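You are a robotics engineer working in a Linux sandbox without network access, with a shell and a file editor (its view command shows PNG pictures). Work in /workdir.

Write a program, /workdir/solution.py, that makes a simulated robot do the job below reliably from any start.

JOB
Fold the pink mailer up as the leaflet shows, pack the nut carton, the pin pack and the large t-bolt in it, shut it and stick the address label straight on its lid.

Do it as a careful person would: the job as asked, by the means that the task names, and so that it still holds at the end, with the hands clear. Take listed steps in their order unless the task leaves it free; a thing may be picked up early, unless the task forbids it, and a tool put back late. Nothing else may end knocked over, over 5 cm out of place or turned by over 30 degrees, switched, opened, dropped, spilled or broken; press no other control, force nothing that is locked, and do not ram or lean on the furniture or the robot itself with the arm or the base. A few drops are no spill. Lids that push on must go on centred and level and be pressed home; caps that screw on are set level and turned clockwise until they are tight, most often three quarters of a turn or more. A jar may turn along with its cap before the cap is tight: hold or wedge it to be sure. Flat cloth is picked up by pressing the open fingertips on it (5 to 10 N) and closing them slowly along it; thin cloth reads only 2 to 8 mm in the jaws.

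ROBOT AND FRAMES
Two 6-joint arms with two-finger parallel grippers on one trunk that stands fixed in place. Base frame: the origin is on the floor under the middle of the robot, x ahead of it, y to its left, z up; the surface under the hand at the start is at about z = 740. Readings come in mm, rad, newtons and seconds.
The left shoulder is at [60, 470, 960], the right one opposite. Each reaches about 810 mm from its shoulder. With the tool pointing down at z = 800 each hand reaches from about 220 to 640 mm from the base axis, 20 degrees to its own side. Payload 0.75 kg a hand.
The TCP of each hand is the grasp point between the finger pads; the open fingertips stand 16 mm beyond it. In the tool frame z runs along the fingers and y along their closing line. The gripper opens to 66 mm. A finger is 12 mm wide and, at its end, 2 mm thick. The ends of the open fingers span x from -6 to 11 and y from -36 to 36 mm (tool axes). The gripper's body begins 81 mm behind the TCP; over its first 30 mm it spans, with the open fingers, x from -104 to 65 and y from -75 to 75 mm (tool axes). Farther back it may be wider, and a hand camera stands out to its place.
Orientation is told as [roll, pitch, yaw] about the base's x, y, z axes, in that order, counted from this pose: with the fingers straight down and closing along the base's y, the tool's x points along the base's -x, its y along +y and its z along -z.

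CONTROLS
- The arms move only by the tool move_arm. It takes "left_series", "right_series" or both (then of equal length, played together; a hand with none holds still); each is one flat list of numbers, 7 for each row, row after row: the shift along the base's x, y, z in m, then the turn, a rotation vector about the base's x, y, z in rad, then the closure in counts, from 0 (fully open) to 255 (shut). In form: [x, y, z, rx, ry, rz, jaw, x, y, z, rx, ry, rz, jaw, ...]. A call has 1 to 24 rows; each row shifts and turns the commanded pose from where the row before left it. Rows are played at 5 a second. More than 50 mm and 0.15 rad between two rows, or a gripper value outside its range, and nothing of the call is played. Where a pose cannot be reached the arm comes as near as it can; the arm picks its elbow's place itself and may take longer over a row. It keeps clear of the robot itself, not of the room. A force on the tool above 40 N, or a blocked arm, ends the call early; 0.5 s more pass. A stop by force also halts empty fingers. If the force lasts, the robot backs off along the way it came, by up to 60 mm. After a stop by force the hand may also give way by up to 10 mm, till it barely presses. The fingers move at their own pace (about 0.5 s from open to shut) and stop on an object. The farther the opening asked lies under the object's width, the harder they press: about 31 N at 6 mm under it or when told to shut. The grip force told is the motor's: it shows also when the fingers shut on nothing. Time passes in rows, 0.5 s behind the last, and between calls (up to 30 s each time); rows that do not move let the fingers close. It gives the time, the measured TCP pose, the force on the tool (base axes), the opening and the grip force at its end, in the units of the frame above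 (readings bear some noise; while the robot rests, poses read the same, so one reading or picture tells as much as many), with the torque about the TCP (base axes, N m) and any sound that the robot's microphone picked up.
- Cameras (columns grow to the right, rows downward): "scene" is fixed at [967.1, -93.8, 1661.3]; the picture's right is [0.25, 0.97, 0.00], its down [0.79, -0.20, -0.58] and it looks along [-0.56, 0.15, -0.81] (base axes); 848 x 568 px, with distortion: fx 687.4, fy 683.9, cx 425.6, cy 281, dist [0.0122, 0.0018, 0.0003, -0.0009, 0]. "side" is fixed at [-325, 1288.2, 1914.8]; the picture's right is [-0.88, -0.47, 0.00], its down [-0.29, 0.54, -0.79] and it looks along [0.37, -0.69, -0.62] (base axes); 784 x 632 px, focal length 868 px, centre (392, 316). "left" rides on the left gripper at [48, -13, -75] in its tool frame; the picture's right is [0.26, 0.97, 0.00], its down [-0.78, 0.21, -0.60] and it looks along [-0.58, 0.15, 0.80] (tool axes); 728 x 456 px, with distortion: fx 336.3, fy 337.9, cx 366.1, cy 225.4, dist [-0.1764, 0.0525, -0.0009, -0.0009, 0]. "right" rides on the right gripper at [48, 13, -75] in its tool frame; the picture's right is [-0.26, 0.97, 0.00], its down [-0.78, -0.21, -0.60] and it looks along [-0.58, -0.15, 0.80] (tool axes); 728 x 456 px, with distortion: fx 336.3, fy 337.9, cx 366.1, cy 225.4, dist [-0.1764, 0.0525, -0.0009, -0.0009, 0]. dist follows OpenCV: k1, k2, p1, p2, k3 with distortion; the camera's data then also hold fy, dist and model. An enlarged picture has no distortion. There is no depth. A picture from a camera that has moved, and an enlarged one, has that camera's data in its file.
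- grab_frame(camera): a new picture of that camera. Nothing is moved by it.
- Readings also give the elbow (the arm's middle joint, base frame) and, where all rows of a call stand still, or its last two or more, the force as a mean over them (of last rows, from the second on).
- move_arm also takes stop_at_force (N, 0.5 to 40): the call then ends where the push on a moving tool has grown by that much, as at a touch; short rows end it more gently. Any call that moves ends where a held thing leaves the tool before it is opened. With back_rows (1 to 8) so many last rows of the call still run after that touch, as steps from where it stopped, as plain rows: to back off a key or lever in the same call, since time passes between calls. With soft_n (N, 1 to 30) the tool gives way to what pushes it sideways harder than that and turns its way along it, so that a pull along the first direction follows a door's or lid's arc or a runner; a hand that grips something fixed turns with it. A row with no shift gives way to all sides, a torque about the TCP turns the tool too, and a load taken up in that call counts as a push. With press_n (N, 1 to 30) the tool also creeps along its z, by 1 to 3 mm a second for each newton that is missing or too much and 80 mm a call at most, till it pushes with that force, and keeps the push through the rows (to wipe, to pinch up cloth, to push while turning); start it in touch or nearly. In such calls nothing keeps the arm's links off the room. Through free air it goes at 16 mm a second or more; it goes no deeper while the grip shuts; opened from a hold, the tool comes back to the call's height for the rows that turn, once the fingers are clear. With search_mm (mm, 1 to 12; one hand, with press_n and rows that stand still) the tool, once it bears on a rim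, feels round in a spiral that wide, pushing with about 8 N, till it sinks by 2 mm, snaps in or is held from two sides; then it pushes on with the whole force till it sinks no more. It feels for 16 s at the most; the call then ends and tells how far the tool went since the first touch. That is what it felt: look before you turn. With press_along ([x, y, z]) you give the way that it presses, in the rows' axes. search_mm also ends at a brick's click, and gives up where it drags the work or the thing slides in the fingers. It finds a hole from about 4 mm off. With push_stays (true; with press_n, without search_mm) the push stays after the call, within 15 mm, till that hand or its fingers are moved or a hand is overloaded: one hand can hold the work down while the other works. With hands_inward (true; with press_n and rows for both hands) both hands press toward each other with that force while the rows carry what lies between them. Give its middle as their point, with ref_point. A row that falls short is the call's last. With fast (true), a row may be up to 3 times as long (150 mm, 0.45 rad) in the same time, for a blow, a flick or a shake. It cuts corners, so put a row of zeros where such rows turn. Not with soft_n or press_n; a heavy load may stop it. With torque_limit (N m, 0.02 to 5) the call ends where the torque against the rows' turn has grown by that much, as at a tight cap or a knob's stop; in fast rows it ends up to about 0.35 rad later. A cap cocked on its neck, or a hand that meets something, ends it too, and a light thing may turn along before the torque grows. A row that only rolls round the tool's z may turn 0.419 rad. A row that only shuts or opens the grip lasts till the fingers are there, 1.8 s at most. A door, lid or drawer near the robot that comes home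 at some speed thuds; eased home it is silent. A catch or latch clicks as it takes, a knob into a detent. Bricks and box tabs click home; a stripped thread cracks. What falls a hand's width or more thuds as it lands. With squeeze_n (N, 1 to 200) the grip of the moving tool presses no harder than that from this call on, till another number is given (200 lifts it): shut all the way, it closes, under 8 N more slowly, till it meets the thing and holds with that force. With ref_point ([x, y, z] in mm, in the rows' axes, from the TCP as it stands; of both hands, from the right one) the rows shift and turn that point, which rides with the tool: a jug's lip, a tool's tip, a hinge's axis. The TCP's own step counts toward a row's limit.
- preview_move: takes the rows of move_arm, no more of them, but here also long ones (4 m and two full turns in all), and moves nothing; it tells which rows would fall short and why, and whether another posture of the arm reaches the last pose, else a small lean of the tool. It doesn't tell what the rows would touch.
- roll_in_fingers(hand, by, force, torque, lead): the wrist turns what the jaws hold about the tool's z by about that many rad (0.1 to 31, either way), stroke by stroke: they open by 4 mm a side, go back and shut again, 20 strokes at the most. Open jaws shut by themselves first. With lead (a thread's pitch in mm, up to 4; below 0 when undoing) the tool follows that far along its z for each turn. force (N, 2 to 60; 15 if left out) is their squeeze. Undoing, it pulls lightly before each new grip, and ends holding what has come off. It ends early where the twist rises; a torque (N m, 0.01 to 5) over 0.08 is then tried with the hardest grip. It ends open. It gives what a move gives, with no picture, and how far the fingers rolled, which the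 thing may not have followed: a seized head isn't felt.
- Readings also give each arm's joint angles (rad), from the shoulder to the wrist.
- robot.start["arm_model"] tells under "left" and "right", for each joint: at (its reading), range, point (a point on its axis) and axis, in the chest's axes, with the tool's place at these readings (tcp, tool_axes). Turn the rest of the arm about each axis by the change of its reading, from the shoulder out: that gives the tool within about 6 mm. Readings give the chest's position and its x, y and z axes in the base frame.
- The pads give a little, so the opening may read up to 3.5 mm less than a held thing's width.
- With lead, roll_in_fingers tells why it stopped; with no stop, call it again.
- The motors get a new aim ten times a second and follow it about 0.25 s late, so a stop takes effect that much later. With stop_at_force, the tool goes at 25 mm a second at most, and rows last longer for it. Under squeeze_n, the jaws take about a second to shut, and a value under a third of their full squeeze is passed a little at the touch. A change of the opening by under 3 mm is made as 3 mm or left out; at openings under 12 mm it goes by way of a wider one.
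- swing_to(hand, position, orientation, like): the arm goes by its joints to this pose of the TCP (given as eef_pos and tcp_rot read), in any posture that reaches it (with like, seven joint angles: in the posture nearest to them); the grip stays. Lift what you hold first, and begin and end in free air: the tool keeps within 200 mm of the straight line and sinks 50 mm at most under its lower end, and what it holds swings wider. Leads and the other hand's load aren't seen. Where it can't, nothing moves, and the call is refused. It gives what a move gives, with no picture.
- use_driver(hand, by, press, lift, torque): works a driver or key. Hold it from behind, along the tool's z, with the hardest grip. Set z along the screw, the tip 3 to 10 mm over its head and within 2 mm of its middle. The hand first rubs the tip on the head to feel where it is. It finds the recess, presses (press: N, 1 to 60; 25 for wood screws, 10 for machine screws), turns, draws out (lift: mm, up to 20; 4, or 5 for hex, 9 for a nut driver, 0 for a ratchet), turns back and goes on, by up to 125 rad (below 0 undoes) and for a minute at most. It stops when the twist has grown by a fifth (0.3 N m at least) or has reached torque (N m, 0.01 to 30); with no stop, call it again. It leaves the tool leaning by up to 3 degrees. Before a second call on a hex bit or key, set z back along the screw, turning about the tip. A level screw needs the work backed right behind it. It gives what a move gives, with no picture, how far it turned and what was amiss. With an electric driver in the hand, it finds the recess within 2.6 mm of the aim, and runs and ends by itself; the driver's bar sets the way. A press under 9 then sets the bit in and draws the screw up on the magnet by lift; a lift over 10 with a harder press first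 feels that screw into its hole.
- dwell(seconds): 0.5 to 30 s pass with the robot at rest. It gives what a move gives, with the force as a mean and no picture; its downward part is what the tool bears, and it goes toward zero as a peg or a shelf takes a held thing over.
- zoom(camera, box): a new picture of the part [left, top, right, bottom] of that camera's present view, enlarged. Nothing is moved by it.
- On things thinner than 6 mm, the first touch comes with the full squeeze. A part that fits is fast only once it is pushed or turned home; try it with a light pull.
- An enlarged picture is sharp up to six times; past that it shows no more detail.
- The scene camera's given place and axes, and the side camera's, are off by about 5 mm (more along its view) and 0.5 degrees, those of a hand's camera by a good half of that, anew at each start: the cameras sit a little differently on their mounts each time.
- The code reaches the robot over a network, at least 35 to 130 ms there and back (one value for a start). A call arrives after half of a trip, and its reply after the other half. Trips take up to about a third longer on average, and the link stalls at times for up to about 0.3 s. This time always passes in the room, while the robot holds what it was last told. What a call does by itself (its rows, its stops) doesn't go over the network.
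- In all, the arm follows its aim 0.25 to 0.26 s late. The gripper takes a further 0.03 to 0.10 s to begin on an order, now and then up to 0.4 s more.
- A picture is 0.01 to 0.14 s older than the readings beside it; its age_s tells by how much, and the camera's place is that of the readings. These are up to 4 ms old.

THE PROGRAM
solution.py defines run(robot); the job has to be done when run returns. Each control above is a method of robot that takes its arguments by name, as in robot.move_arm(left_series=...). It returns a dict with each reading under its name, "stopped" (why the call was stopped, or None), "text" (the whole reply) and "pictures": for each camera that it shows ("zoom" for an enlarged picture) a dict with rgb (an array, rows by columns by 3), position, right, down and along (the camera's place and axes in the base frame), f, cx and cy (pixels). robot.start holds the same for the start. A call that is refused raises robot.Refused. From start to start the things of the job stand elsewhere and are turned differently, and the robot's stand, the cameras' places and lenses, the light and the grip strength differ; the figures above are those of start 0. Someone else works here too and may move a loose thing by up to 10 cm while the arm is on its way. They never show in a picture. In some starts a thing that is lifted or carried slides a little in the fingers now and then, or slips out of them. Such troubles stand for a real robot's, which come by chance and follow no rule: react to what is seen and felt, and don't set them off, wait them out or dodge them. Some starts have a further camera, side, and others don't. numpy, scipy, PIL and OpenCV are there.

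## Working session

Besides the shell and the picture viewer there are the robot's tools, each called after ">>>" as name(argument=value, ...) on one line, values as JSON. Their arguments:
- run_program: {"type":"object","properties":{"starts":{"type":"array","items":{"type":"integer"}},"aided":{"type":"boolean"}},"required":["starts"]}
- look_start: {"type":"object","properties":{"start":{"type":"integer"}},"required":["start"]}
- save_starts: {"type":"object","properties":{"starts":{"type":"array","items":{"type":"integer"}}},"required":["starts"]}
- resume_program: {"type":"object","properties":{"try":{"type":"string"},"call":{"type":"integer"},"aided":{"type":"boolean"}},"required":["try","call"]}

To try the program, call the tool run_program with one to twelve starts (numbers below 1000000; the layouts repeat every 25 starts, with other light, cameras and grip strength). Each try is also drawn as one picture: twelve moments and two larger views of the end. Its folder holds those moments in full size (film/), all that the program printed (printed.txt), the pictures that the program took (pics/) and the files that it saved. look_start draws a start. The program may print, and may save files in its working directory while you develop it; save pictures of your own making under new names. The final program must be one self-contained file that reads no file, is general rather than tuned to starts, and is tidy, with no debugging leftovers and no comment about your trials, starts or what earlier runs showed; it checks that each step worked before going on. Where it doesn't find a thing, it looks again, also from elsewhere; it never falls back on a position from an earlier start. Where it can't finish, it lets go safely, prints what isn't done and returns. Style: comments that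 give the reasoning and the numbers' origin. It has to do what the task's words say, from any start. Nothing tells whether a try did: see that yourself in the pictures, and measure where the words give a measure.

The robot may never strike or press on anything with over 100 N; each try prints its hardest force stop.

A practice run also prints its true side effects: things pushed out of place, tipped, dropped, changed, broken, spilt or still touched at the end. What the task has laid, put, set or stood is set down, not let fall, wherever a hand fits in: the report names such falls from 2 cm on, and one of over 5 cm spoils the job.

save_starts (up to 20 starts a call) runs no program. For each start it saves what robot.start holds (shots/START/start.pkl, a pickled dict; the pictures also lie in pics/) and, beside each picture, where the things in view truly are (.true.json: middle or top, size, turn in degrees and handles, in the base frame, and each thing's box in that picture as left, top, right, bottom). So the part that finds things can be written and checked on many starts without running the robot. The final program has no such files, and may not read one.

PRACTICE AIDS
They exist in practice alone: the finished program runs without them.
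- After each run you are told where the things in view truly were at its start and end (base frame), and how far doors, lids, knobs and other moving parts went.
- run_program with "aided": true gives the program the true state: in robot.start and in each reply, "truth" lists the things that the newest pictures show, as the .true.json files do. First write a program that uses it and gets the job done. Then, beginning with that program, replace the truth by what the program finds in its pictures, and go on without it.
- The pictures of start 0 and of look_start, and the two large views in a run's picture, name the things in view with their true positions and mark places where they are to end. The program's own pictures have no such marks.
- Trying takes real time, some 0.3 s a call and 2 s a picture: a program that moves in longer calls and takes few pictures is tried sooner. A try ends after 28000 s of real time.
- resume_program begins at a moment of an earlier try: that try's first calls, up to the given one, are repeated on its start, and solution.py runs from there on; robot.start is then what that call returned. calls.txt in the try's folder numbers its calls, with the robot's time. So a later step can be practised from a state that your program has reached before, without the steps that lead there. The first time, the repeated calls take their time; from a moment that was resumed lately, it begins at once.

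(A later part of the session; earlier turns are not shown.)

```bash
cd /workdir && sed -n 1,300p src/f_fold.py
```

```text
# ---------------------------------------------------------------------------------------------
# Folding.
# ---------------------------------------------------------------------------------------------
def leaning_axes(lean, closing):
    """Tool axes with the hand's body leaning over by the level vector `lean` (its length in rad)."""
    return tool_axes(-turn(cross(UP, lean)) @ UP, closing)


def axes_across(closing, sideways, flip):
    """Tool axes for fingers that close exactly along `closing` and point as far down as that lets
    them, then swung by `sideways` about that line. flip (+1 or -1) is one of the two ways round."""
    closing = unit(closing)
    level = unit(cross(UP, closing))
    return tool_axes(cross(level, closing) * np.cos(sideways) - level * np.sin(sideways), flip * closing)


def finger_way(point, axes, finger, opening, order=None, push=(0, 0, 0)):
    """The waypoint that sets the lower corner of one fingertip (+1 or -1 along the tool's y) at a point."""
    corner = axes[:, 1] * finger * opening / 2 - axes[:, 0] * 5.5 * np.clip(axes[2, 0] / 0.05, -1, 1)
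    return Way(point - corner, axes, jaw_for(opening if order is None else order), push, cross(corner, push))


def pair_way(first, second, sideways, flip, order=None, push=(0, 0, 0)):
    """The waypoint that sets the two fingertips at two points."""
    opening = np.linalg.norm(first - second)
    return Way((first + second) / 2, axes_across(first - second, sideways, flip),
               jaw_for(opening if order is None else order), push)


def backed_off(way, by):
    return Way(way.tip + by * UP, way.axes, way.jaw)


def swings(most, step=0.2):
    """Options (cost, (sideways, flip)) for axes_across; upright is cheapest."""
    return [(s * s, (s, flip)) for s in np.arange(-most, most + 0.01, step) for flip in (1, -1)]


def on_own_side(*spots):
    return {hand: [(u, v * s) for u, v in spots] for hand, s in SIDE.items()}


class Press:
    """Holds the mailer by pressing shut fingertips on the flat card, at one of the spots (u, v) that
    are given for the hand that holds."""

    def __init__(self, mailer, spots, force=20):
        self.mailer, self.spots, self.force, self.touched = mailer, spots, force, []

    def options(self, hand):
        return [(0.15 * i + 0.6 * lean ** 2 + 0.2 * bearing ** 2, (spot, lean, bearing, yaw))
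                for i, spot in enumerate(self.spots[hand]) for lean in (0.15, 0.35, 0.55, 0.75)
                for bearing in (-0.9, -0.45, 0, 0.45, 0.9) for yaw in np.arange(8) * np.pi / 4]

    def stroke(self, hand, option):
        spot, lean, bearing, yaw = option
        point = self.mailer.frame(*spot, CARD)
        toward = about_z(bearing) @ unit((shoulder(hand) - point) * (1, 1, 0))
        way = finger_way(point, leaning_axes(lean * toward, about_z(yaw) @ toward), 0, 0)
        return [backed_off(way, 40), way]

    def take(self, rig, hand, way):
        rig.move({hand: backed_off(way, 6)}, step=15)
        rig.settle([hand], 2.5, 1)
        rig.move({hand: [way, Way(push=-self.force * UP)]}, step=4, free=False, rest=1)

    def release(self, rig, hand):
        way = rig[hand].goal
        rig.move({hand: [Way(), backed_off(way, 8)]}, step=4, free=False)
        rig.move({hand: backed_off(way, 40)})


class Pinch:
    """Holds the mailer by pinching a standing panel at one of the spots (u, v) and pressing it down."""
    force = 12

    def __init__(self, mailer, name, spots, opening=30, touched=(), centre=None):
        self.mailer, self.name, self.spots, self.opening = mailer, name, spots, opening
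        self.touched, self.centre = [name, *touched], centre

    def options(self, hand):
        return [(0.15 * i + 0.6 * cost, (spot, swing)) for i, spot in enumerate(self.spots) for cost, swing in swings(0.8, 0.1)]

    def stroke(self, hand, option):
        spot, swing = option
        normal = self.mailer.placing(self.name)[0][:, 2]
        way = Way(self.mailer.point(self.name, flat(spot)), axes_across(normal, *swing), jaw_for(self.opening))
        return [backed_off(way, by) for by in (55, 36, 18, 0)]

    def take(self, rig, hand, way):
        rig.move({hand: way}, step=12, squeeze_n=30)
        rig.settle([hand], 1.5, 2)
        rig.move({hand: [Way(jaw=SHUT)] * 5}, free=False)
        bear(rig, hand, way.tip if self.centre is None else self.centre, self.force)

    def release(self, rig, hand):
        let_go(rig, hand, self.opening)


def with_holder(rig, hands, mailer, name, options, stroke, hold, angles, touched=()):
    """Plans a stroke of one of the hands that takes a panel through the given angles, sets the other
    hand on the mailer and brings the first to the stroke's start. Gives that hand and its option."""
    card, rest = mailer.cloud(), mailer.cloud([*family(name), *hold.touched, *touched])
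    swept = np.vstack([mailer.bent({name: a}).cloud(hold.touched) for a in angles])
    grips = {h: Stroke(rig, h, hold.options(h), functools.partial(hold.stroke, h), swept) for h in map(other_hand, hands)}
    hand, work, grip = best_pair(rig, [Stroke(rig, h, options, stroke, rest) for h in hands], grips, name)
    holder = other_hand(hand)
    if min(p.gap_to_arm(posed_now(rig[hand])) for p in grip.poses) < 30:
        go_home(rig, hand, card)
    travel(rig, holder, grip.poses[0].q, grip.poses[0].way.jaw, card)
    hold.take(rig, holder, grip.poses[-1].way)
    travel(rig, hand, work.poses[0].q, work.poses[0].way.jaw, card)
    return hand, work.option


class Crease:
    """Places in the plane across a crease that lies on the table, at a distance `along` it."""

    def __init__(self, mailer, name, along=0.0):
        _, point, out, _ = PANELS[name]
        self.out = mailer.frame.way(*out, 0)
        self.line = cross(UP, self.out)
        self.origin = mailer.frame(flat(point)) + along * self.line

    def ray(self, angle):
        return self.out * np.cos(rad(angle)) + UP * np.sin(rad(angle))

    def at(self, angle, radius):
        return self.origin + radius * self.ray(angle)


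def felt_height(rig, hand, point, way):
    """Presses the fingertip that a waypoint has at a point down there, and tells how much too high it reads."""
    rig.move({hand: [backed_off(way, 5), way]}, step=8, free=False, rest=2)
    tip, axes = rig[hand].pose()
    rig.move({hand: backed_off(way, 6)}, step=8, free=False)
    return (tip + axes @ way.axes.T @ (point - way.tip) - point)[2]


def pinch_lift(rig, mailer, name, length, places, behind, end, squeeze):
    """Raises a panel that lies flat. One finger presses the card down just behind the crease, the
    other closes on the cut edge, and the hand rolls over the first with the edge stuck to the second."""
    press = min(1.8 * squeeze, 19.5) * -UP

    def ways(option, shift=np.zeros(3), level=0.0):
        along, (sideways, flip) = option
        crease = Crease(mailer, name, along)
        pivot = crease.at(0, -behind) + CARD / 2 * UP

        def way(tilt, opening, order=None, push=(0, 0, 0)):
            return finger_way(pivot + shift, axes_across(crease.ray(tilt + level), sideways, flip), -flip, opening, order, push)

        # The outer finger stands a card's thickness lower, and bears 4 N.
        tilt, order = -np.degrees(CARD / 66), length + behind - 15
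        rest, standing, closed = way(tilt, 66), way(tilt, 66, 66, press), way(tilt, length + behind, order, press)
        for w in standing, closed:
            w.push, w.twist = w.push - 4 * UP, w.twist + cross(33 * crease.out, -4 * UP)
        lift = []
        for angle in np.r_[0, 2, np.arange(5, end + 1, 5)]:
            edge = crease.at(angle, length) - pivot
            tilt, span = np.degrees(np.arctan2(edge[2], edge @ crease.out)) - 0.7, np.linalg.norm(edge)
            lift.append(way(tilt, span, order, press))
        release = [way(tilt, span + 4, None, press)] * 3 + [way(tilt, span + 4), backed_off(way(tilt, span + 4), 12)]
        return [backed_off(rest, 45), backed_off(rest, 5)], [rest, standing], [closed] * 5, lift, release

    def stroke(option):
        land, down, _, lift, release = ways(option)
        return [land[0], down[0], lift[len(lift) // 2], release[-1]]

    # Swung farther over, a fingertip meets the edge with its very corner only, and rides over it.
    options = [(0.1 * i + 5 * cost, (along, swing)) for i, along in enumerate(places) for cost, swing in swings(0.5, 0.1)
               if Crease(mailer, name, along).at(0, 66)[0] > rig.room.edge + 12]
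    card = mailer.cloud()
    hand, plan = best_hand(rig, SIDE, options, stroke, mailer.cloud(leave_out=[name]), name)
    along, swing = plan.option
    crease = Crease(mailer, name, along)
    go_home(rig, other_hand(hand), card)
    travel(rig, hand, plan.poses[0].q, OPEN, card)
    rig.move({hand: backed_off(plan.poses[1].way, 12)}, step=12, squeeze_n=squeeze)
    # Both fingers have to bear, which takes a hand that is level to a degree. So each feels its ground first.
    outer, inner = (felt_height(rig, hand, point, finger_way(point, axes_across(crease.ray(-5 * finger), *swing), finger * swing[1], 66,
                                                             push=-12 * UP))
                    for finger, point in ((1, crease.at(0, 40) + CARD / 2 * UP), (-1, crease.at(0, -behind - 2) + CARD / 2 * UP)))
    rig.check(max(abs(outer), abs(inner)) < 7, f'the {name} does not lie where it should')
    for shift in (0, 2, 4):
        land, down, close, lift, release = ways(plan.option, shift * crease.out + inner * UP, np.degrees((outer - inner) / 66))
        rig.move({hand: land[1]}, step=12)
        rig.settle([hand])
        rig.move({hand: down}, step=3, free=False, rest=1)
        rig.move({hand: close}, free=False)
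        if not rig.real or rig[hand].opening > length + behind - 8:
            break
        # The outer finger stood on the card and has missed its edge.
        rig.move({hand: [Way(), backed_off(close[0], 6), land[1]]}, step=4, free=False, rest=2)
    else:
        raise Trouble(f'the fingers miss the edge of the {name}')
    rig.move({hand: lift}, step=4, free=False, rest=5)
    rig.move({hand: release}, step=6, free=False)
    rig.move({hand: backed_off(release[-1], 60)})


def sweep(rig, mailer, name, places, hold, path, angles, turn_at, seconds):
    """Pushes a raised panel over with the inner face of the trailing finger. path(crease) gives
    (place of that fingertip, opening, lean of the hand, push)."""
    def ways(option):
        along, (sideways, flip) = option
        crease = Crease(mailer, name, along)
        return [finger_way(point, axes_across(crease.ray(-lean), sideways, flip), flip, opening, push=push)
                for point, opening, lean, push in path(crease)]

    def stroke(option):
        way = ways(option)
        return [backed_off(way[0], 45), *way[::3], backed_off(way[-1], 30)]

    options = [(0.1 * i + 2 * cost, (along, swing)) for i, along in enumerate(places) for cost, swing in swings(0.6)]
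    hand, option = with_holder(rig, SIDE, mailer, name, options, stroke, hold, angles)
    way = ways(option)
    rig.move({hand: way[0]}, step=12)
    rig.settle([hand], 1.5, 2)
    rig.move({hand: way[1:turn_at]}, step=12, free=False)
    if seconds:
        rig.wait(seconds)
    rig.move({hand: way[turn_at:]}, step=16, free=False)
    rig.move({hand: backed_off(way[-1], 45)})
    hold.release(rig, other_hand(hand))


def fold_over(rig, mailer, name, length, places, spots, end, seconds, inset=12):
    """Folds a raised panel right over, since a crease keeps only about half of its bend."""
    start = mailer.angles[name]
    depth = min(inset, length * np.sin(rad(start)) - 3)

    def path(crease):
        yield crease.at(start, length) - depth * UP + 7 * crease.out, 66, 10, np.zeros(3)
        for a in np.r_[start, start, start + 3, np.linspace(start + 8, 90, 9)]:
            yield (crease.at(a, length) - np.interp(a, (start, 70), (depth, inset)) * UP, np.interp(a, (50, 90), (66, 30)),
                   np.interp(a, (50, 90), (10, 3)), -np.interp(a, (15, 30, 70), (5.5, 4, 1)) * crease.out)
        for a in np.linspace(100, end, 8):
            yield (crease.at(a, length - inset) + np.interp(a, (120, 180), (0, CARD * 1.5)) * UP, 24, 3,
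                   np.interp(a, (160, 178), (length / 25, 4)) * crease.ray(a + 90))
        for a in np.linspace(end, 75, 6):
            yield crease.at(a, length - inset) + CARD * 1.5 * UP, np.interp(a, (75, 110), (36, 24)), 3, np.zeros(3)

    sweep(rig, mailer, name, places, Press(mailer, spots), path, np.linspace(start, end, 5), 21, seconds)


def fold_front(rig, mailer):
    """Held for some seconds, a crease keeps 0.59 of its bend. This one has to keep 86 to 91 degrees, or
    the side walls cannot be rolled in. If it came out short before, it is folded that much farther."""
    angle = mailer.angles['front']
    end = 150 + (min(88 - angle, 6) / 0.59 if angle > 70 else 0)
    fold_over(rig, mailer, 'front', 58.3, (-35, 35, -55, 55, -70, 70), on_own_side((22, 20), (22, 50)), end, 8)


def fold_back_ear(rig, side, mailer):
    # A side wall holds down only the ear next to it.
    spots = on_own_side((80, 20), (30, 20), (30, 50))
    spots[side] += on_own_side((30, 110), (-30, 125))[side]
    fold_over(rig, mailer, side + ' back ear', 49, (0,), spots, 178, 0.5, inset=10)


def fold_front_ear(rig, hand, mailer):
    """One finger stays outside the standing front wall while the other swings round the corner and
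    pinches the ear against the wall's inside."""
    s, name = SIDE[hand], hand + ' front ear'
    mailer = mailer.bent({'front': 82})

    def place(inward, beyond):
        return mailer.point('front', (-53.5 - 31, s * (83.7 + beyond), CARD / 2 + inward))

    behind = 40 * np.sin(rad(min(mailer.angles[name], 0))) - 23
    pairs = [((behind, 30), (-22, -32)), ((0, 30), (-20, -28)), ((18, 22), (-16, -26)), ((28, 6), (-12, -26)),
             ((27, -11), (-7, -26)), ((17, -23), (-3, -26)), ((8, -26), (-1, -26))]

    def ways(option):
        lean, flip = option
        level = [pair_way(place(*a), place(*b), 0, flip) for a, b in pairs]
        return [Way(w.tip, turn(cross(UP, lean * mailer.frame.way(0, s, 0))) @ w.axes, w.jaw) for w in level]

    def stroke(option):
        way = ways(option)
        return [backed_off(way[0], 45), *way[::2], backed_off(way[-1], 45)]

    hold = Pinch(mailer.bent({'front': 80}), 'front', [(-101, -v * s) for v in (44, 54)], 24)
    options = [(lean + 4 * lean ** 2, (lean, flip)) for lean in (0, 0.1, 0.2, 0.3, 0.4) for flip in (1, -1)]
    way = ways(with_holder(rig, [hand], mailer, name, options, stroke, hold, (0, 90))[1])
    rig.move({hand: way[0]}, step=15, squeeze_n=20)
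    rig.move({hand: way[1:] + [Way(jaw=SHUT)] * 5}, step=14, free=False)
    rig.move({hand: way[-1:1:-1]}, step=16, free=False)
    rig.move({hand: backed_off(way[2], 45)})
    hold.release(rig, other_hand(hand))


def ear_way(mailer, hand, angle, lean, flip, jaw=SHUT):
    """The waypoint for a grip on a back ear with the back wall at an angle; lean is toward the front."""
    name = hand + ' back ear'
    point = mailer.bent({'back': angle}).point(name, flat((53.5 + 40, SIDE[hand] * (83.7 + 22))))
    return Way(point, axes_across(mailer.frame.way(0, 1, 0), rad(lean), flip), jaw)
```

```bash
cd /workdir && sed -n 300,580p src/f_fold.py
```

```text
    return Way(point, axes_across(mailer.frame.way(0, 1, 0), rad(lean), flip), jaw)


def raise_back(rig, hand, mailer, keep=False):
    """Takes the back wall up by its ear, till it stays half up or, with `keep`, till the hand holds it
    upright. The hand has to turn with the wall and cannot turn a whole right angle, so it takes the
    wall part of the way, lets it set and grips anew."""
    def ways(option):
        first, last, flip = option
        start = mailer.angles['back']
        return [ear_way(mailer, hand, start + by, first + by, flip) for by in np.linspace(0, last - first, 9)]

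    def stroke(option):
        way = ways(option)
        return [Way(way[0].tip - 55 * way[0].axes[:, 2], way[0].axes, jaw_for(26)), *way[::2]]

    hold, holder = Press(mailer, on_own_side((-10, 110), (-10, 30), (-25, 130))), other_hand(hand)
    for stage in range(6):
        rest = 90 - mailer.angles['back']
        spans = {rest} if keep and rest < 56 else {min(span, rest) for span in (64, 52, 42)}
        options = [(0.05 * (max(spans) - span) + (span < rest) + 0.02 * abs(50 - last), (last - span, last, flip))
                   for span in spans for last in (60, 54, 44, 34) for flip in (1, -1) if last - span > -15]
        if stage == 0:
            option = with_holder(rig, [hand], mailer, 'back', options, stroke, hold, (90 - rest, 60, 90))[1]
        else:
            _, plan = best_hand(rig, [hand], options, stroke, mailer.cloud(family('back')), 'back', [posed_now(rig[holder])])
            travel(rig, hand, plan.poses[0].q, plan.poses[0].way.jaw, mailer.cloud())
            option = plan.option
        way, span = ways(option), option[1] - option[0]
        rig.move({hand: Way(way[0].tip, way[0].axes, jaw_for(26))}, step=14, squeeze_n=40)
        rig.settle([hand], 1.2, 2)
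        rig.move({hand: [Way(jaw=SHUT)] * 5}, free=False)
        rig.move({hand: way[1:]}, step=14, free=False)
        if keep and span > rest - 0.1:
            bear(rig, hand, mailer.frame(45, 40 * SIDE[hand], 0), 10)
            hold.release(rig, holder)
            return mailer.bent({'back': 86})
        # A crease takes its set in some seconds. Led back, the wall does not snap out of the fingers.
        rig.wait(6)
        kept = 0.52 * (90 - rest + span)
        back = ear_way(mailer, hand, kept + 8, option[1] - 0.92 * kept + 8, option[2])
        rig.move({hand: [w for w, a in zip(way, np.linspace(90 - rest, 90 - rest + span, 9)) if a > kept + 8][::-1] + [back]},
                 step=14, free=False)
        let_go(rig, hand, away=-55 * back.axes[:, 2])
        mailer = survey(rig, mailer.bent({'back': kept}), {'back': (0, 75)}, [hand], twice=False)
        # Below some 35 degrees the lid would tip the blank over backward.
        if not keep and mailer.angles['back'] > 39:
            return hold.release(rig, holder)
    raise Trouble('the back wall does not stay up')


def form_box(rig, hand, mailer):
    """One hand holds the back wall up while the other rolls its side in and then holds that."""
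    other = other_hand(hand)
    mailer = close_side(rig, other, survey(rig, raise_back(rig, hand, mailer, keep=True), STANDING, [other]), True)
    let_go(rig, hand)
    close_side(rig, hand, survey(rig, mailer, STANDING, [hand]), False)
    for each in SIDE:
        let_go(rig, each)


STANDING = {'back': (75, 93), 'lid': (-12, 3)}


def right_back(rig, holder, mailer):
    """A side closes only on a back wall at 83 to 90 degrees. Leaning out, the wall holds its ear too high;
    leaning in, it is in the way itself. The hand that holds it is moved to put that right."""
    if 83 < mailer.angles['back'] < 89.5:
        return mailer
    way, crease = rig[holder].goal, Crease(mailer, 'back')
    bend = turn(rad(mailer.angles['back'] - 86) * crease.line)
    rig.move({holder: Way(crease.origin + bend @ (way.tip - crease.origin), bend @ way.axes, None, way.push, way.twist)}, free=False, rest=2)
    return mailer.bent({'back': 86})


def finished_side(side):
    return dict.fromkeys(['front', 'back'] + [f'{side} {part}' for part in ('front ear', 'back ear', 'outer', 'top', 'inner')], 90)


def bear(rig, hand, point, force):
    """Makes a hand that grips the mailer press it on the table, with the load centred at the point."""
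    push = -force * UP
    rig.move({hand: Way(push=push, twist=cross(point - rig[hand].goal.tip, push))}, free=False, rest=2)


class Side(Crease):
    """A side in cross-section: the outer wall, the 5 mm wide top and the inner wall."""

    def __init__(self, mailer, hand):
        super().__init__(mailer, hand + ' outer', 18 * SIDE[hand])
        self.mailer, self.hand = mailer, hand
        self.outer, self.top, self.inner = (mailer.angles[f'{hand} {part}'] for part in ('outer', 'top', 'inner'))

    def on_inner(self, outer, top, inner, length):
        """A point on the outside of the inner wall."""
        slope = outer + top + inner
        return self.at(outer, 57.5) + 5 * self.ray(outer + top) + length * self.ray(slope) + CARD / 2 * self.ray(slope - 90)

    def way(self, swing, finger, point, opening, lean, order=None, push=(0, 0, 0)):
        """finger is 1 for the outer one and -1 for the inner one; the hand leans outward."""
        return finger_way(point, axes_across(self.ray(-lean), *swing), finger * swing[1], opening, order, push)

    def begin(self, rig, stroke):
        """Chooses a swing for the stroke and brings the hand to its start."""
        hand = self.hand
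        card = self.mailer.cloud(family(hand + ' outer') + [hand + ' front ear', hand + ' back ear'])
        _, plan = best_hand(rig, [hand], swings(0.4, 0.1), stroke, card, hand + ' wall', [posed_now(rig[other_hand(hand)])])
        travel(rig, hand, plan.poses[0].q, plan.poses[0].way.jaw, self.mailer.cloud())
        return plan.option


def stand_side(rig, hand, mailer):
    """Lifts a side by its raised edge, pinches it and holds it upright till it stays half up."""
    side = Side(mailer, hand)
    edge = side.on_inner(side.outer, side.top, side.inner, 57)

    def ways(swing):
        lift = [side.way(swing, 1, edge - min(12, edge[2] - TABLE - 4) * UP + 7 * side.out, 66, 15)]
        lift += [side.way(swing, 1, side.on_inner(side.outer + (32 - side.outer) * t, 5 * t, side.inner + (45 - side.inner) * t, 57) - 13 * UP,
                          66, 15 - 5 * t, push=-(4.5 - 3 * t) * side.out) for t in np.linspace(0, 1, 9)]
        grip = [side.way(swing, 1, side.on_inner(32, 5, 45, 44), opening, 8) for opening in (44, 22, CARD)] + [Way(jaw=SHUT)] * 4
        stand = [side.way(swing, 1, side.on_inner(a, 0, np.interp(a, (32, 90), (50, 3)), 43), CARD, np.interp(a, (32, 90), (8, 0)), 0)
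                 for a in np.linspace(38, 90, 8)]
        leave = [side.way(swing, 1, side.on_inner(*at), opening, lean) for *at, opening, lean in
                 ((84, 0, 3, 43, 24, 0), (70, 0, 8, 48, 40, 4), (50, 0, 15, 58, 40, 8))]
        return lift, grip, stand, leave + [backed_off(leave[-1], 35)]

    def stroke(swing):
        lift, _, stand, leave = ways(swing)
        return [backed_off(lift[0], 60), lift[0], lift[-1], stand[-1], leave[-1]]

    lift, grip, stand, leave = ways(side.begin(rig, stroke))
    rig.move({hand: lift[0]}, step=12, squeeze_n=10)
    rig.settle([hand], 1.5, 2)
    rig.move({hand: lift[1:] + grip}, step=12, free=False)
    rig.move({hand: stand}, step=12, free=False)
    rig.wait(6)
    rig.move({hand: leave}, step=20, free=False)


def roll_side(rig, hand, mailer):
    """Pushes a side that stands half up against the ears and rolls its inner wall in over them.
    The tabs reach their slots only if the first of the two creases at the top takes most of its right
    angle. A push far from them bends the second one, so the finger keeps close till the first is bent."""
    side, near = Side(mailer, hand), 11
    sprung = side.top + side.inner > 85

    def ways(swing):
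        if sprung:
            # It was rolled before and has sprung back. The outer finger stands it up again.
            roll = [side.way(swing, 1, side.at(outer, 51) + side.ray(outer - 90), opening, 25)
                    for outer, opening in ((side.outer - 4, 46), (70, 36), (90, 30))]
            come = [Way(roll[0].tip + 12 * side.out + z * UP, roll[0].axes, roll[0].jaw) for z in (55, 4)]
        else:
            edge = side.on_inner(side.outer - 4, 0, 15, 57)
            come = [side.way(swing, -1, edge + 20 * side.out + z * UP, 40, 12) for z in (30, TABLE + 72 - edge[2])]
            roll = [side.way(swing, -1, side.on_inner(outer, 3, 22, near), 40, lean) for outer, lean in ((75, 16), (90, 20))]
        for top, bend, length, lean in ((12, 36, near, 22), (27, 38, near, 24), (42, 40, near, 24), (57, 40, near, 24),
                                        (72, 40, near, 24), (85, 40, near, 24), *[(90, 45, near, 24)] * 6,
                                        (90, 52, 17, 18), (90, 58, 24, 11), (90, 62, 32, 4))[4 * sprung:]:
            point, fold = side.on_inner(90, top, bend, length), top + bend
            opening = ((side.origin - point) @ side.out + CARD / 2 + np.interp(fold, (45, 90), (20, 0))) / np.cos(rad(lean))
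            # A crease yields to about 75 N mm. Past the level, the outer finger takes the sideways part.
            normal = 75 / (length + 5) * side.ray(180 + fold)
            push = normal[2] * UP + min(normal @ side.out, -1.5) * side.out
            roll.append(side.way(swing, -1, point, opening, lean, push=push))
        return come, roll

    def stroke(swing):
        come, roll = ways(swing)
        return [*come, *roll[:7:2], *roll[-5::2]]

    swing = side.begin(rig, stroke)
    come, roll = ways(swing)
    rig.move({hand: come[1]}, step=15, squeeze_n=40)
    rig.settle([hand], 1.5, 2)
    clicks = rig.clicks
    rig.move({hand: roll[:-3]}, step=10, free=False)
    rig.move({hand: roll[-3:]}, step=10, free=False)
    if snap_tabs(rig, side, swing, clicks):
        return True
    # The hand leaves as it came, so that the side springs back no faster than it.
    rig.move({hand: [Way(w.tip + 3 * UP, w.axes, w.jaw) for w in roll[-1:-4:-1]]
              + [side.way(swing, 1, side.at(outer, 50) + 2 * side.out, 44, 22) for outer in (88, 70, 48)]}, step=12, free=False)
    rig.move({hand: Way(rig[hand].goal.tip + 10 * side.out + 60 * UP)})
    return False


def right_front(rig, hand, mailer):
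    """A crease stays where it is put within some 14 degrees, and the front wall is left leaning out
    by the work on its ears. They then stand too high for the side to close, so it is pushed upright."""
    def ways(option):
        v, lean, roll = option
        axes = leaning_axes(lean * mailer.frame.way(0, SIDE[hand], 0), mailer.frame.way(1, 0, 0)) @ about_z(roll)
        way = Way(mailer.frame(-70, v * SIDE[hand], 48), axes, SHUT)
        edge = mailer.frame([(-54.3, by, 58.3) for by in range(-84, 85, 3)])
        way.tip += mailer.frame.way(hand_gap(way, edge) / 0.93, 0, 0)
        return [Way(way.tip + mailer.frame.way(*by), axes, SHUT) for by in ((-28, 0, 50), (-28, 0, 0), (5, 0, 0))]

    options = [(0.01 * (60 - v) + lean ** 2, (v, lean, roll)) for v in (60, 40) for lean in (0, 0.2, 0.4, 0.6)
               for roll in np.arange(4) * np.pi / 2]
    _, plan = best_hand(rig, [hand], options, ways, mailer.cloud(family('front')), 'front', [posed_now(rig[other_hand(hand)])])
    above, behind, home = ways(plan.option)
    travel(rig, hand, plan.poses[0].q, SHUT, mailer.cloud())
    rig.move({hand: behind}, step=15)
    rig.move({hand: [home, Way(), Way(), between(home, behind, 0.5), above]}, step=8, free=False)


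def close_side(rig, hand, mailer, first):
    """Stands a side up and rolls it in, and gives the mailer as it is then. The other hand holds the
    back wall if this is the first side, and else the side that is closed."""
    outer, top, inner = (f'{hand} {part}' for part in ('outer', 'top', 'inner'))
    front_is_up = not first
    for _ in range(8):
        try:
            if mailer.angles[outer] < 33:
                stand_side(rig, hand, mailer)
                mailer = mailer.bent({outer: 46, top: 2, inner: 21})
            else:
                if first:
                    mailer = right_back(rig, other_hand(hand), mailer)
                if not front_is_up:
                    right_front(rig, hand, mailer)
                mailer, before, front_is_up = mailer.bent({'front': 88, outer: 51, top: 42, inner: 65}), mailer, False
                if roll_side(rig, hand, before):
                    return mailer.bent({**finished_side(hand), 'back': 87})
        except Trouble as trouble:
            if not rig.real:
                raise
            print(f'closing the {hand} side: {trouble}')
            withdraw(rig, [hand])
        mailer = survey(rig, mailer, {outer: (-3, 75), inner: (-6, 105), **STANDING}, [hand])
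    raise Trouble(f'the {hand} side does not close')


def snap_tabs(rig, side, swing, clicks):
    """Pinches the double wall shut and lets the fingers slide down it. The outer wall stands on the base,
    so only the inner one is dragged along, till its two tabs click into their slots."""
    hand, arm = side.hand, rig[side.hand]

    def way(height, opening, order=None, push=0):
        return side.way(swing, 1, side.at(90, height) + CARD / 2 * side.out, opening, 0, order, push * UP)

    for height, squeeze in ((27, 12), (21, 12), (21, 18), (24, 10)):
        # The tabs scrape over the base on their way, and jam under the least load. So the hand rather pulls up.
        rig.move({hand: [way(height, 20), way(height, 14, push=2)] + [way(height, 8, 0, 3)] * 7}, step=6, free=False, squeeze_n=40)
        # Shut, the double wall reads 5.5 mm.
        if not rig.real or arm.opening < 7.5:
            rig.move({hand: [way(22, 6.6, 10)] + [Way(jaw=SHUT)] * 7}, step=6, free=False, squeeze_n=squeeze)
            rig.move({hand: [way(z, 6.6, 0, -1.2 * squeeze) for z in (22, 12)]}, step=2, free=False, rest=2)
        if rig.clicks - clicks >= 2:
            rig.move({hand: [Way(push=-10 * UP)] * 3}, free=False, squeeze_n=30)
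            bear(rig, hand, side.mailer.frame(-10, 55 * SIDE[hand], 0), 10)
            return True
        rig.move({hand: [Way()] * 2 + [Way(jaw=jaw_for(20))] * 3}, free=False)
    return False


def let_go(rig, hand, opening=26, away=55 * UP):
    way = rig[hand].goal
    rig.move({hand: [Way(), Way(), Way(jaw=jaw_for(opening))]}, free=False, rest=3)
    rig.move({hand: Way(way.tip + away)}, step=15)


def withdraw(rig, hands=SIDE):
    """After trouble: lets go and lifts the hands off the work."""
    for hand in hands:
        arm = rig[hand]
        arm.load = NO_LOAD
        if arm.goal.tip[2] < TABLE + 190:
            try:
                let_go(rig, hand, min(arm.opening + 14, 66), 60 * unit(UP - arm.goal.axes[:, 2]))
            except Trouble as trouble:
                print(trouble)
```

```bash
cd /workdir && cat src/g_pack.py src/h_label.py
```

```text
# ---------------------------------------------------------------------------------------------
# Packing and shutting.
# ---------------------------------------------------------------------------------------------
def seen_again(rig, hand, thing, frame):
    """The frame of a thing that should lie just under a hand. It may have been moved meanwhile."""
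    if not rig.real:
        return frame
    seen, share = refine(thing, [view_from(rig, hand)], frame)
    rig.check(share > 0.25 and np.linalg.norm(seen.origin - frame.origin) < 9 and abs(seen.yaw - frame.yaw) < 0.2,
              f'the {thing.name} is not where it should be')
    return seen


def pack(rig, mailer, item):
    """Takes an item from where it lies into the box."""
    lies = locate(rig, mailer, item, 'left') if rig.real else rig.room.frames.get(item)
    if lies and not in_box(mailer, lies.origin):
        room = rig.room
        try:
            rig.room = room.without(item, BOARD)
            carry(rig, mailer, item, lies)
        finally:
            rig.room = room
        rig.check(not rig.real or spot_in_box(rig, mailer, item), f'the {item.name} is not in the box')
    rig.room = rig.room.without(item)


def carry(rig, mailer, item, lies):
    """The hand may be tilted across the item to take it, as the item then lines up with the pads. In the
    box the hand leans away from the nearer side wall."""
    def grip(frame, swing, tilt, opening):
        axes = axes_across(frame.way(0, np.cos(tilt), -np.sin(tilt)), *swing)
        height = 3 + 5.5 * abs(axes[2, 0]) + abs(np.sin(tilt)) * (item.waist + opening) / 2
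        return Way(frame(item.balance, 0, height), axes, jaw_for(item.waist + opening))

    def goal(swing, spin):
        # A hand that is swung toward the front or the back wall sets the item down nearer the other.
        spare = 46 - item.rims[:, 0].max()
        u = 2 + np.clip(30 * swing[0] * np.cos(spin), -spare, spare)
        return Frame(*mailer.frame(u, item.place, 0)[:2], mailer.frame.yaw + spin, TABLE + CARD)

    def ways(option, lies):
        swing, tilt, spin, lean = option
        return grip(lies, swing, tilt, 22), grip(goal(swing, spin), swing, lean * np.cos(spin), 6)

    def stroke(option):
        take, put = ways(option, lies)
        return [backed_off(take, 45), take, backed_off(take, 65), backed_off(put, 80), backed_off(put, 40), put]

    def check_grip():
        rig.check(-5 < arm.opening - item.waist < 3, f'the {item.name} is not in the fingers')

    card = mailer.cloud()
    options = [(2 * cost + 5 * abs(tilt) + 3 * more, (swing, tilt, spin, more - item.place / 350))
               for cost, swing in swings(0.45, 0.15) for tilt in (0, -0.22, 0.22) for spin in (0, np.pi) for more in (0, 0.12)]
    hand, plan = best_hand(rig, SIDE, options, stroke, card, item.name)
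    arm = rig[hand]
    go_home(rig, other_hand(hand), card)
    travel(rig, hand, plan.poses[0].q, plan.poses[0].way.jaw, card)
    lies = seen_again(rig, hand, item, lies)
    take, put = ways(plan.option, lies)
    rig.move({hand: backed_off(take, 20)}, step=15, squeeze_n=item.squeeze)
    rig.settle([hand], 1.2, 2)
    rig.move({hand: [take] + [Way(jaw=SHUT)] * 8}, step=8, free=False)
    check_grip()
    arm.load = (lies(item.rims) - take.tip) @ take.axes
    rig.move({hand: [Way(take.tip + by * UP) for by in (10, 65)]}, step=14)
    check_grip()
    travel(rig, hand, plan.poses[3].q, card=card)
    rig.settle([hand], 1.5, 2)
    check_grip()
    rig.move({hand: Way(put.tip + 8 * UP)}, step=14)
    rig.settle([hand], 1.5, 1)
    rig.move({hand: Way(put.tip - 0.5 * UP)}, step=3, free=False)
    check_grip()
    rig.move({hand: [Way(jaw=put.jaw)] * 5}, free=False)
    arm.load = NO_LOAD
    rig.move({hand: backed_off(put, 80)}, step=14)


class LidPinch(Pinch):
    """Holds the upright lid from the side, across the crease of a wing."""
    force = 6

    def __init__(self, mailer, side):
        super().__init__(mailer, 'lid', [(u, 58 * SIDE[side]) for u in (172, 160)], 36, [side + ' wing', 'back'])
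        self.outward = mailer.frame.way(0, SIDE[side], 0)

    def options(self, hand):
        return [(0.15 * i + (abs(lean) - 1.1) ** 2, (spot, (lean, flip))) for i, spot in enumerate(self.spots)
                for lean in (-1.5, -1.3, -1.1, -0.9, 0.9, 1.1, 1.3, 1.5) for flip in (1, -1)]

    def stroke(self, hand, option):
        way = super().stroke(hand, option)[-1]
        return [Way(way.tip + by * self.outward, way.axes, way.jaw) for by in (85, 55, 25, 0)]

    def release(self, rig, hand):
        let_go(rig, hand, self.opening, 85 * self.outward)


def wall_pinch(mailer, side):
    """A hold on a finished side wall."""
    s = SIDE[side]
    return Pinch(mailer, side + ' outer', [(u, s * (85.5 + 32)) for u in (-25, -10, -35)], 26,
                 [side + part for part in (' top', ' inner', ' front ear', ' back ear')], mailer.frame(-10, 55 * s, 0))


def fold_on_lid(rig, hand, mailer, name, places, radius, hold, end, seconds):
    """Folds the flap or a wing of the upright lid. Both fingers start behind it; the front one takes
    it round, and the back one stays behind the lid to squeeze against."""
    _, point, out, _ = PANELS[name]
    axes = mailer.placing('lid')[0]
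    outward, inward, start = axes @ vec(*out, 0), axes[:, 2], mailer.angles[name]

    def ways(option):
        place, swing, flip = option
        origin = mailer.point('lid', flat(place))
        tool = tool_axes(-turn(swing * inward) @ outward, flip * inward)

        def way(angle, clear=0.0):
            ray, back = (outward * np.cos(rad(a)) + inward * np.sin(rad(a)) for a in (angle, angle - 90))
            tip = origin + radius * ray + (np.interp(angle, (60, 120), (2.5, CARD / 2)) + clear) * back
            opening = max((tip - origin) @ inward, 0) + np.interp(angle, (90, 130, 175), (20, 4, CARD / 2))
            return Way(tip - inward * opening / 2, tool, jaw_for(opening))

        near, left = way(start, 10), way(0.5 * end, 12)
        enter = [Way(near.tip + 45 * outward, tool, near.jaw), near]
        leave = [way(a, 2) for a in np.linspace(end, 0.6 * end, 4)] + [left, Way(left.tip + 40 * outward, tool, left.jaw)]
        return enter, [way(a) for a in np.linspace(start, end, 13)], leave

    def stroke(option):
        enter, fold, leave = ways(option)
        return [enter[0], *fold[::3], leave[-1]]

    options = [(0.15 * i + swing ** 2, (place, swing, flip)) for i, place in enumerate(places)
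               for swing in np.arange(-0.8, 0.81, 0.2) for flip in (1, -1)]
    enter, fold, leave = ways(with_holder(rig, [hand], mailer, name, options, stroke, hold, (0, 90), ['lid'])[1])
    rig.move({hand: enter[1]}, step=15, squeeze_n=15)
    rig.settle([hand], 2, 1)
    rig.move({hand: fold + [Way()] * int(2 + 5 * seconds)}, step=12, free=False)
    rig.move({hand: leave}, step=16, free=False)
    hold.release(rig, other_hand(hand))


def on_lid(mailer, angle, reach, v):
    """A point on the outside of the lid. A push on the lid leans the back wall in by a degree."""
    return mailer.bent({'back': 91, 'lid': angle}).point('lid', (111.5 + reach, v, 0))


def lid_options():
    return [(abs(v) / 40 + 2 * cost, (v, swing)) for v in (-15, 0, 15) for cost, swing in swings(0.6)]


def lower_lid(rig, mailer):
    """Pushes the lid down so far that it stays half shut, with its wings in the box."""
    def ways(option):
        v, swing = option
        axes = axes_across(mailer.frame.way(1, 0, 0), *swing)
        # Sliding down the lid, the fingers also press the box on the table, which keeps it in place.
        return [finger_way(on_lid(mailer, a, np.interp(a, (0, 45), (90, 68)), v) + mailer.frame.way(3, 0, 0), axes, 0, 0)
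                for a in np.linspace(mailer.angles['lid'] - 8, 74, 10)]

    def stroke(option):
        way = ways(option)
        return [backed_off(way[0], 50), *way[::3], backed_off(way[-1], 80)]

    hand, plan = best_hand(rig, SIDE, lid_options(), stroke, (), 'lid')
    way = ways(plan.option)
    go_home(rig, other_hand(hand), mailer.cloud())
    travel(rig, hand, plan.poses[0].q, SHUT, mailer.cloud())
    rig.move({hand: way[0]}, step=15)
    rig.move({hand: way[1:] + [Way()] * 20}, step=10, free=False)
    rig.move({hand: backed_off(way[-1], 80)}, step=15)


class Backstop:
    """Shut fingertips behind the back wall, which keep the box from sliding away."""
    touched = ['back', 'lid']

    def __init__(self, mailer):
        self.mailer = mailer

    def options(self, hand):
        return [(abs(v) / 100 + (lean - 0.6) ** 2 + (back - 0.3) ** 2, (v, lean, back, roll)) for v in (0, 15)
                for lean in (0.4, 0.7, 1.0) for back in (-0.1, 0.1, 0.3) for roll in np.arange(4) * np.pi / 2]

    def stroke(self, hand, option):
        v, lean, back, roll = option
        s, frame = SIDE[hand], self.mailer.frame
        body = frame.way(np.sin(back), s * np.cos(back) * np.sin(lean), np.cos(back) * np.cos(lean))
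        axes = tool_axes(-body, frame.way(1, 0, 0)) @ about_z(roll)
        way = Way(frame(68, s * v, 49), axes, SHUT)
        # It is the flank of the fingers that meets the wall's upper edge.
        way.tip -= frame.way(hand_gap(way, frame([(53.5, s * (v + by), 58) for by in range(0, 70, 3)])), 0, 0)
        return [Way(way.tip + frame.way(*by), axes, SHUT) for by in ((15, 0, 45), (12, 0, 0), (0, 0, 0))]

    def take(self, rig, hand, way):
        rig.move({hand: Way(way.tip + self.mailer.frame.way(7, 0, 0))}, step=15)
        rig.settle([hand], 1.5, 1)
        rig.move({hand: way}, step=4, rest=1)

    def release(self, rig, hand):
        rig.move({hand: [Way(rig[hand].goal.tip + self.mailer.frame.way(15, 0, up)) for up in (0, 45)]}, step=15)


def shut_lid(rig, mailer):
    """The back finger lowers the lid while the front one bends the flap in till it is past the front wall."""
    lid, flap = mailer.angles['lid'], mailer.angles['flap']

    def ways(option):
        v, (sideways, flip) = option

        def pressing(angle, reach, tilt, opening=66, push=0):
            closing = mailer.frame.way(np.cos(rad(tilt)), 0, np.sin(rad(tilt)))
            return finger_way(on_lid(mailer, angle, reach, v), axes_across(closing, sideways, flip), flip, opening,
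                              push=-push * UP)

        def tucking(angle, bend, reach, radius):
            bent = mailer.bent({'back': 91, 'lid': angle, 'flap': bend})
            push = np.interp(bend, (flap, 110), (0, 3)) * bent.placing('flap')[0][:, 2]
            return pair_way(on_lid(mailer, angle, reach, v), bent.point('flap', (215.5 + radius, v, 0)), sideways, flip, push=push)

        high = min(lid + 2, 50)
        tuck = [tucking(*at) for at in ((lid, flap - 8, 78, 35), (high, 85, 76, 38), (high, 105, 73, 38), (high + 4, 124, 70, 37),
                                        (60, 124, 70, 35), (68, 116, 69, 30))]
        press = [pressing(69, 71, 15, 56), pressing(77, 78, 8), pressing(84, 86, 3), pressing(89, 90, 2),
                 pressing(89, 90, 2, push=8)]
        return tuck, press

    def stroke(option):
        tuck, press = ways(option)
        return [backed_off(tuck[0], 45), *tuck[::3], press[-1], backed_off(press[-1], 40)]

    hold = Backstop(mailer)
    hand, option = with_holder(rig, SIDE, mailer, 'lid', lid_options(), stroke, hold, (lid, 90), list(PANELS)[1:])
    tuck, press = ways(option)
    rig.move({hand: backed_off(tuck[0], 8)}, step=15, squeeze_n=8)
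    rig.settle([hand], 1.5, 2)
    rig.move({hand: tuck}, step=10, free=False)
    rig.move({hand: press}, step=8, free=False)
    rig.wait(5)
    rig.move({hand: backed_off(press[-2], 40)}, step=8)
    hold.release(rig, other_hand(hand))


# ---------------------------------------------------------------------------------------------
# The label. Its frame lies at the middle of the free end, with x toward the feeder.
# ---------------------------------------------------------------------------------------------
LABEL_LENGTH, LABEL_WIDTH, LABEL_LEVEL, GRIP_DEPTH = 80.0, 60.0, 815.0, 10.0


def label_axes(frame, pitch, swing):
    return axes_across(frame.way(np.sin(pitch), 0, np.cos(pitch)), *swing)


def lower_finger_way(frame, pitch, swing, x, z, opening, order=None):
    """The waypoint that has the tip of the finger under the label at x and z of the frame."""
    axes = label_axes(frame, pitch, swing)
    return Way(frame(x, 0, z) + swing[1] * axes[:, 1] * opening / 2, axes, jaw_for(opening if order is None else order))


def taking_ways(label, pitch, swing):
    """The lower finger lifts the free end till it lies along the finger; then the upper one closes."""
    into, across = vec(np.cos(pitch), -np.sin(pitch)), vec(np.sin(pitch), np.cos(pitch))

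    def way(edge, opening=50):
        return lower_finger_way(label, pitch, swing, *(edge + GRIP_DEPTH * into), opening)

    arc = [20 * vec(1 - np.cos(a), np.sin(a)) for a in np.linspace(0, 0.8 * pitch, 6)]
    come = [way(vec(-10, 50)), way(vec(-10, 0)), way(-3 * across)]
    close = [way(arc[-1], opening) for opening in (36, 22, 10, 0)] + [Way(jaw=SHUT)] * 5
    peel = [way(arc[-1] + by, 0) for by in ((5, 12), (18, 38), (30, 62), (26, 105))]
    return come, [way(edge) for edge in arc], close, peel


def label_place(mailer):
    """Where the label is to lie on the lid: 22 mm right of the middle, as the leaflet shows."""
    return Frame(*mailer.frame(-LABEL_LENGTH / 2, -22, 0)[:2], mailer.frame.yaw, TABLE + 58.5)


def laying_ways(place, last, swing):
    """The far end of the label is set on the lid and the rest rolled down from there, the hand ending
    at the pitch `last`. The opened fingers then draw back from under the near end."""
    def way(slope, tilt, clear=0.0, opening=0, back=0.0):
        chord = (LABEL_LENGTH - GRIP_DEPTH) * (1 - 0.07 * (tilt - slope) ** 2 * min(slope / 0.35, 1))
        return lower_finger_way(place, tilt, swing, LABEL_LENGTH - chord * np.cos(slope) - back, chord * np.sin(slope) + clear, opening)

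    start = max(last, 0.9)
    come = [way(start + 0.05, start, clear) for clear in (50, 6)]
    lay = [way(s, np.interp(s, (0.3, start), (last, start))) for s in np.linspace(start + 0.05, 0.07, 12)]
    leave = [way(0.07, last, 0, opening) for opening in (4, 8, 12, 16, 16, 16)]
    return come, lay, leave + [way(0.07, last, clear, 16, back) for back, clear in ((6, 0), (14, 1), (22, 5), (24, 20))]


def stick_label(rig, mailer):
    hand, card, place = 'right', mailer.cloud(), label_place(mailer)
    feeder = locate(rig, mailer, FEEDER, hand) if rig.real else rig.room.frames[FEEDER]

    def taking(option):
        come, lift, close, peel = taking_ways(Frame(*feeder.origin[:2], feeder.yaw, LABEL_LEVEL), *option)
        return [come[0], come[1], lift[-1], close[3], peel[-1]]

    def laying(option):
        come, lay, leave = laying_ways(place, *option)
        return [come[0], *lay[::4], lay[-1], leave[-2], backed_off(leave[-1], 30)]

    def lay_plan(take):
        options = [(abs(last - 0.7), (last, take.option[1])) for last in np.arange(0.6, 1.3, 0.1)]
        return Stroke(rig, hand, options, laying).best(limit=rig.limit)

    room = rig.room
    try:
        # The fingers come close to the feeder's front, so there only its top counts.
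        rig.room = room.having(FEEDER, Frame(*feeder(16, 0, 0)[:2], feeder.yaw, TABLE - 14))
        takes = [take for flip in (1, -1) for take in Stroke(
            rig, hand, [(2 * (pitch - 0.7) + cost, (pitch, swing)) for pitch in np.arange(0.7, 1.41, 0.1)
                        for cost, swing in swings(0.6) if swing[1] == flip], taking, card).best(count=4)]
    finally:
        rig.room = room
    plans = [(take, lay) for take in takes for lay in lay_plan(take)]
    if not plans:
        raise Trouble('the hands cannot get at the label')
    take, lay = min(plans, key=lambda both: both[0].cost + both[1].cost)
    rig.cost = max(rig.cost, lay.cost)
    go_home(rig, 'left', card)
    travel(rig, hand, take.poses[0].q, take.poses[0].way.jaw, card)
    come, lift, close, peel = taking_ways(Frame(*feeder.origin[:2], feeder.yaw, LABEL_LEVEL), *take.option)
    rig.move({hand: come[1]}, step=12, squeeze_n=12)
    rig.settle([hand], 1.2, 2)
    rig.move({hand: come[2:] + lift}, step=4)
    rig.move({hand: close}, step=4)
    rig.move({hand: peel}, step=6, free=False)
    rig[hand].load = np.array([(x, 0, z) for x in (-30, 0, 30) for z in (0, 35, 70)], float)
    come, down, leave = laying_ways(place, *lay.option)
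    travel(rig, hand, lay.poses[0].q, card=card)
    rig.move({hand: come[1]}, step=12)
    rig.settle([hand], 1.2, 2)
    rig.move({hand: down}, step=5)
    rig[hand].load = NO_LOAD
    rig.move({hand: leave}, step=4)
    rig.move({hand: backed_off(leave[-1], 30)})


def press_label(rig, mailer):
    """Dabs the label down all over, from the end that was laid first."""
    place = label_place(mailer)
    spots = [place(x, y * (-1) ** i, -2) for i, x in enumerate((70, 50, 30, 10)) for y in (-19, 0, 19)]

    def ways(option):
        swing, yaw = option
        return [finger_way(point, axes_across(place.way(np.cos(yaw), np.sin(yaw), 0), *swing), 0, 0) for point in spots]

    def stroke(option):
        way = ways(option)
        return [backed_off(way[0], 40), way[2], way[-1], backed_off(way[-1], 40)]

    hand, plan = best_hand(rig, SIDE, [(cost, (swing, yaw)) for cost, swing in swings(0.6) for yaw in (0, 0.8, 1.6, 2.4)],
                           stroke, (), 'label')
    go_home(rig, other_hand(hand), mailer.cloud())
    travel(rig, hand, plan.poses[0].q, SHUT, mailer.cloud())
    for way in ways(plan.option):
        rig.move({hand: [backed_off(way, 10), way, *[Way(push=-7 * UP)] * 3, Way(), backed_off(way, 10)]}, step=8, free=False)
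    rig.move({hand: plan.poses[-1].way})
```

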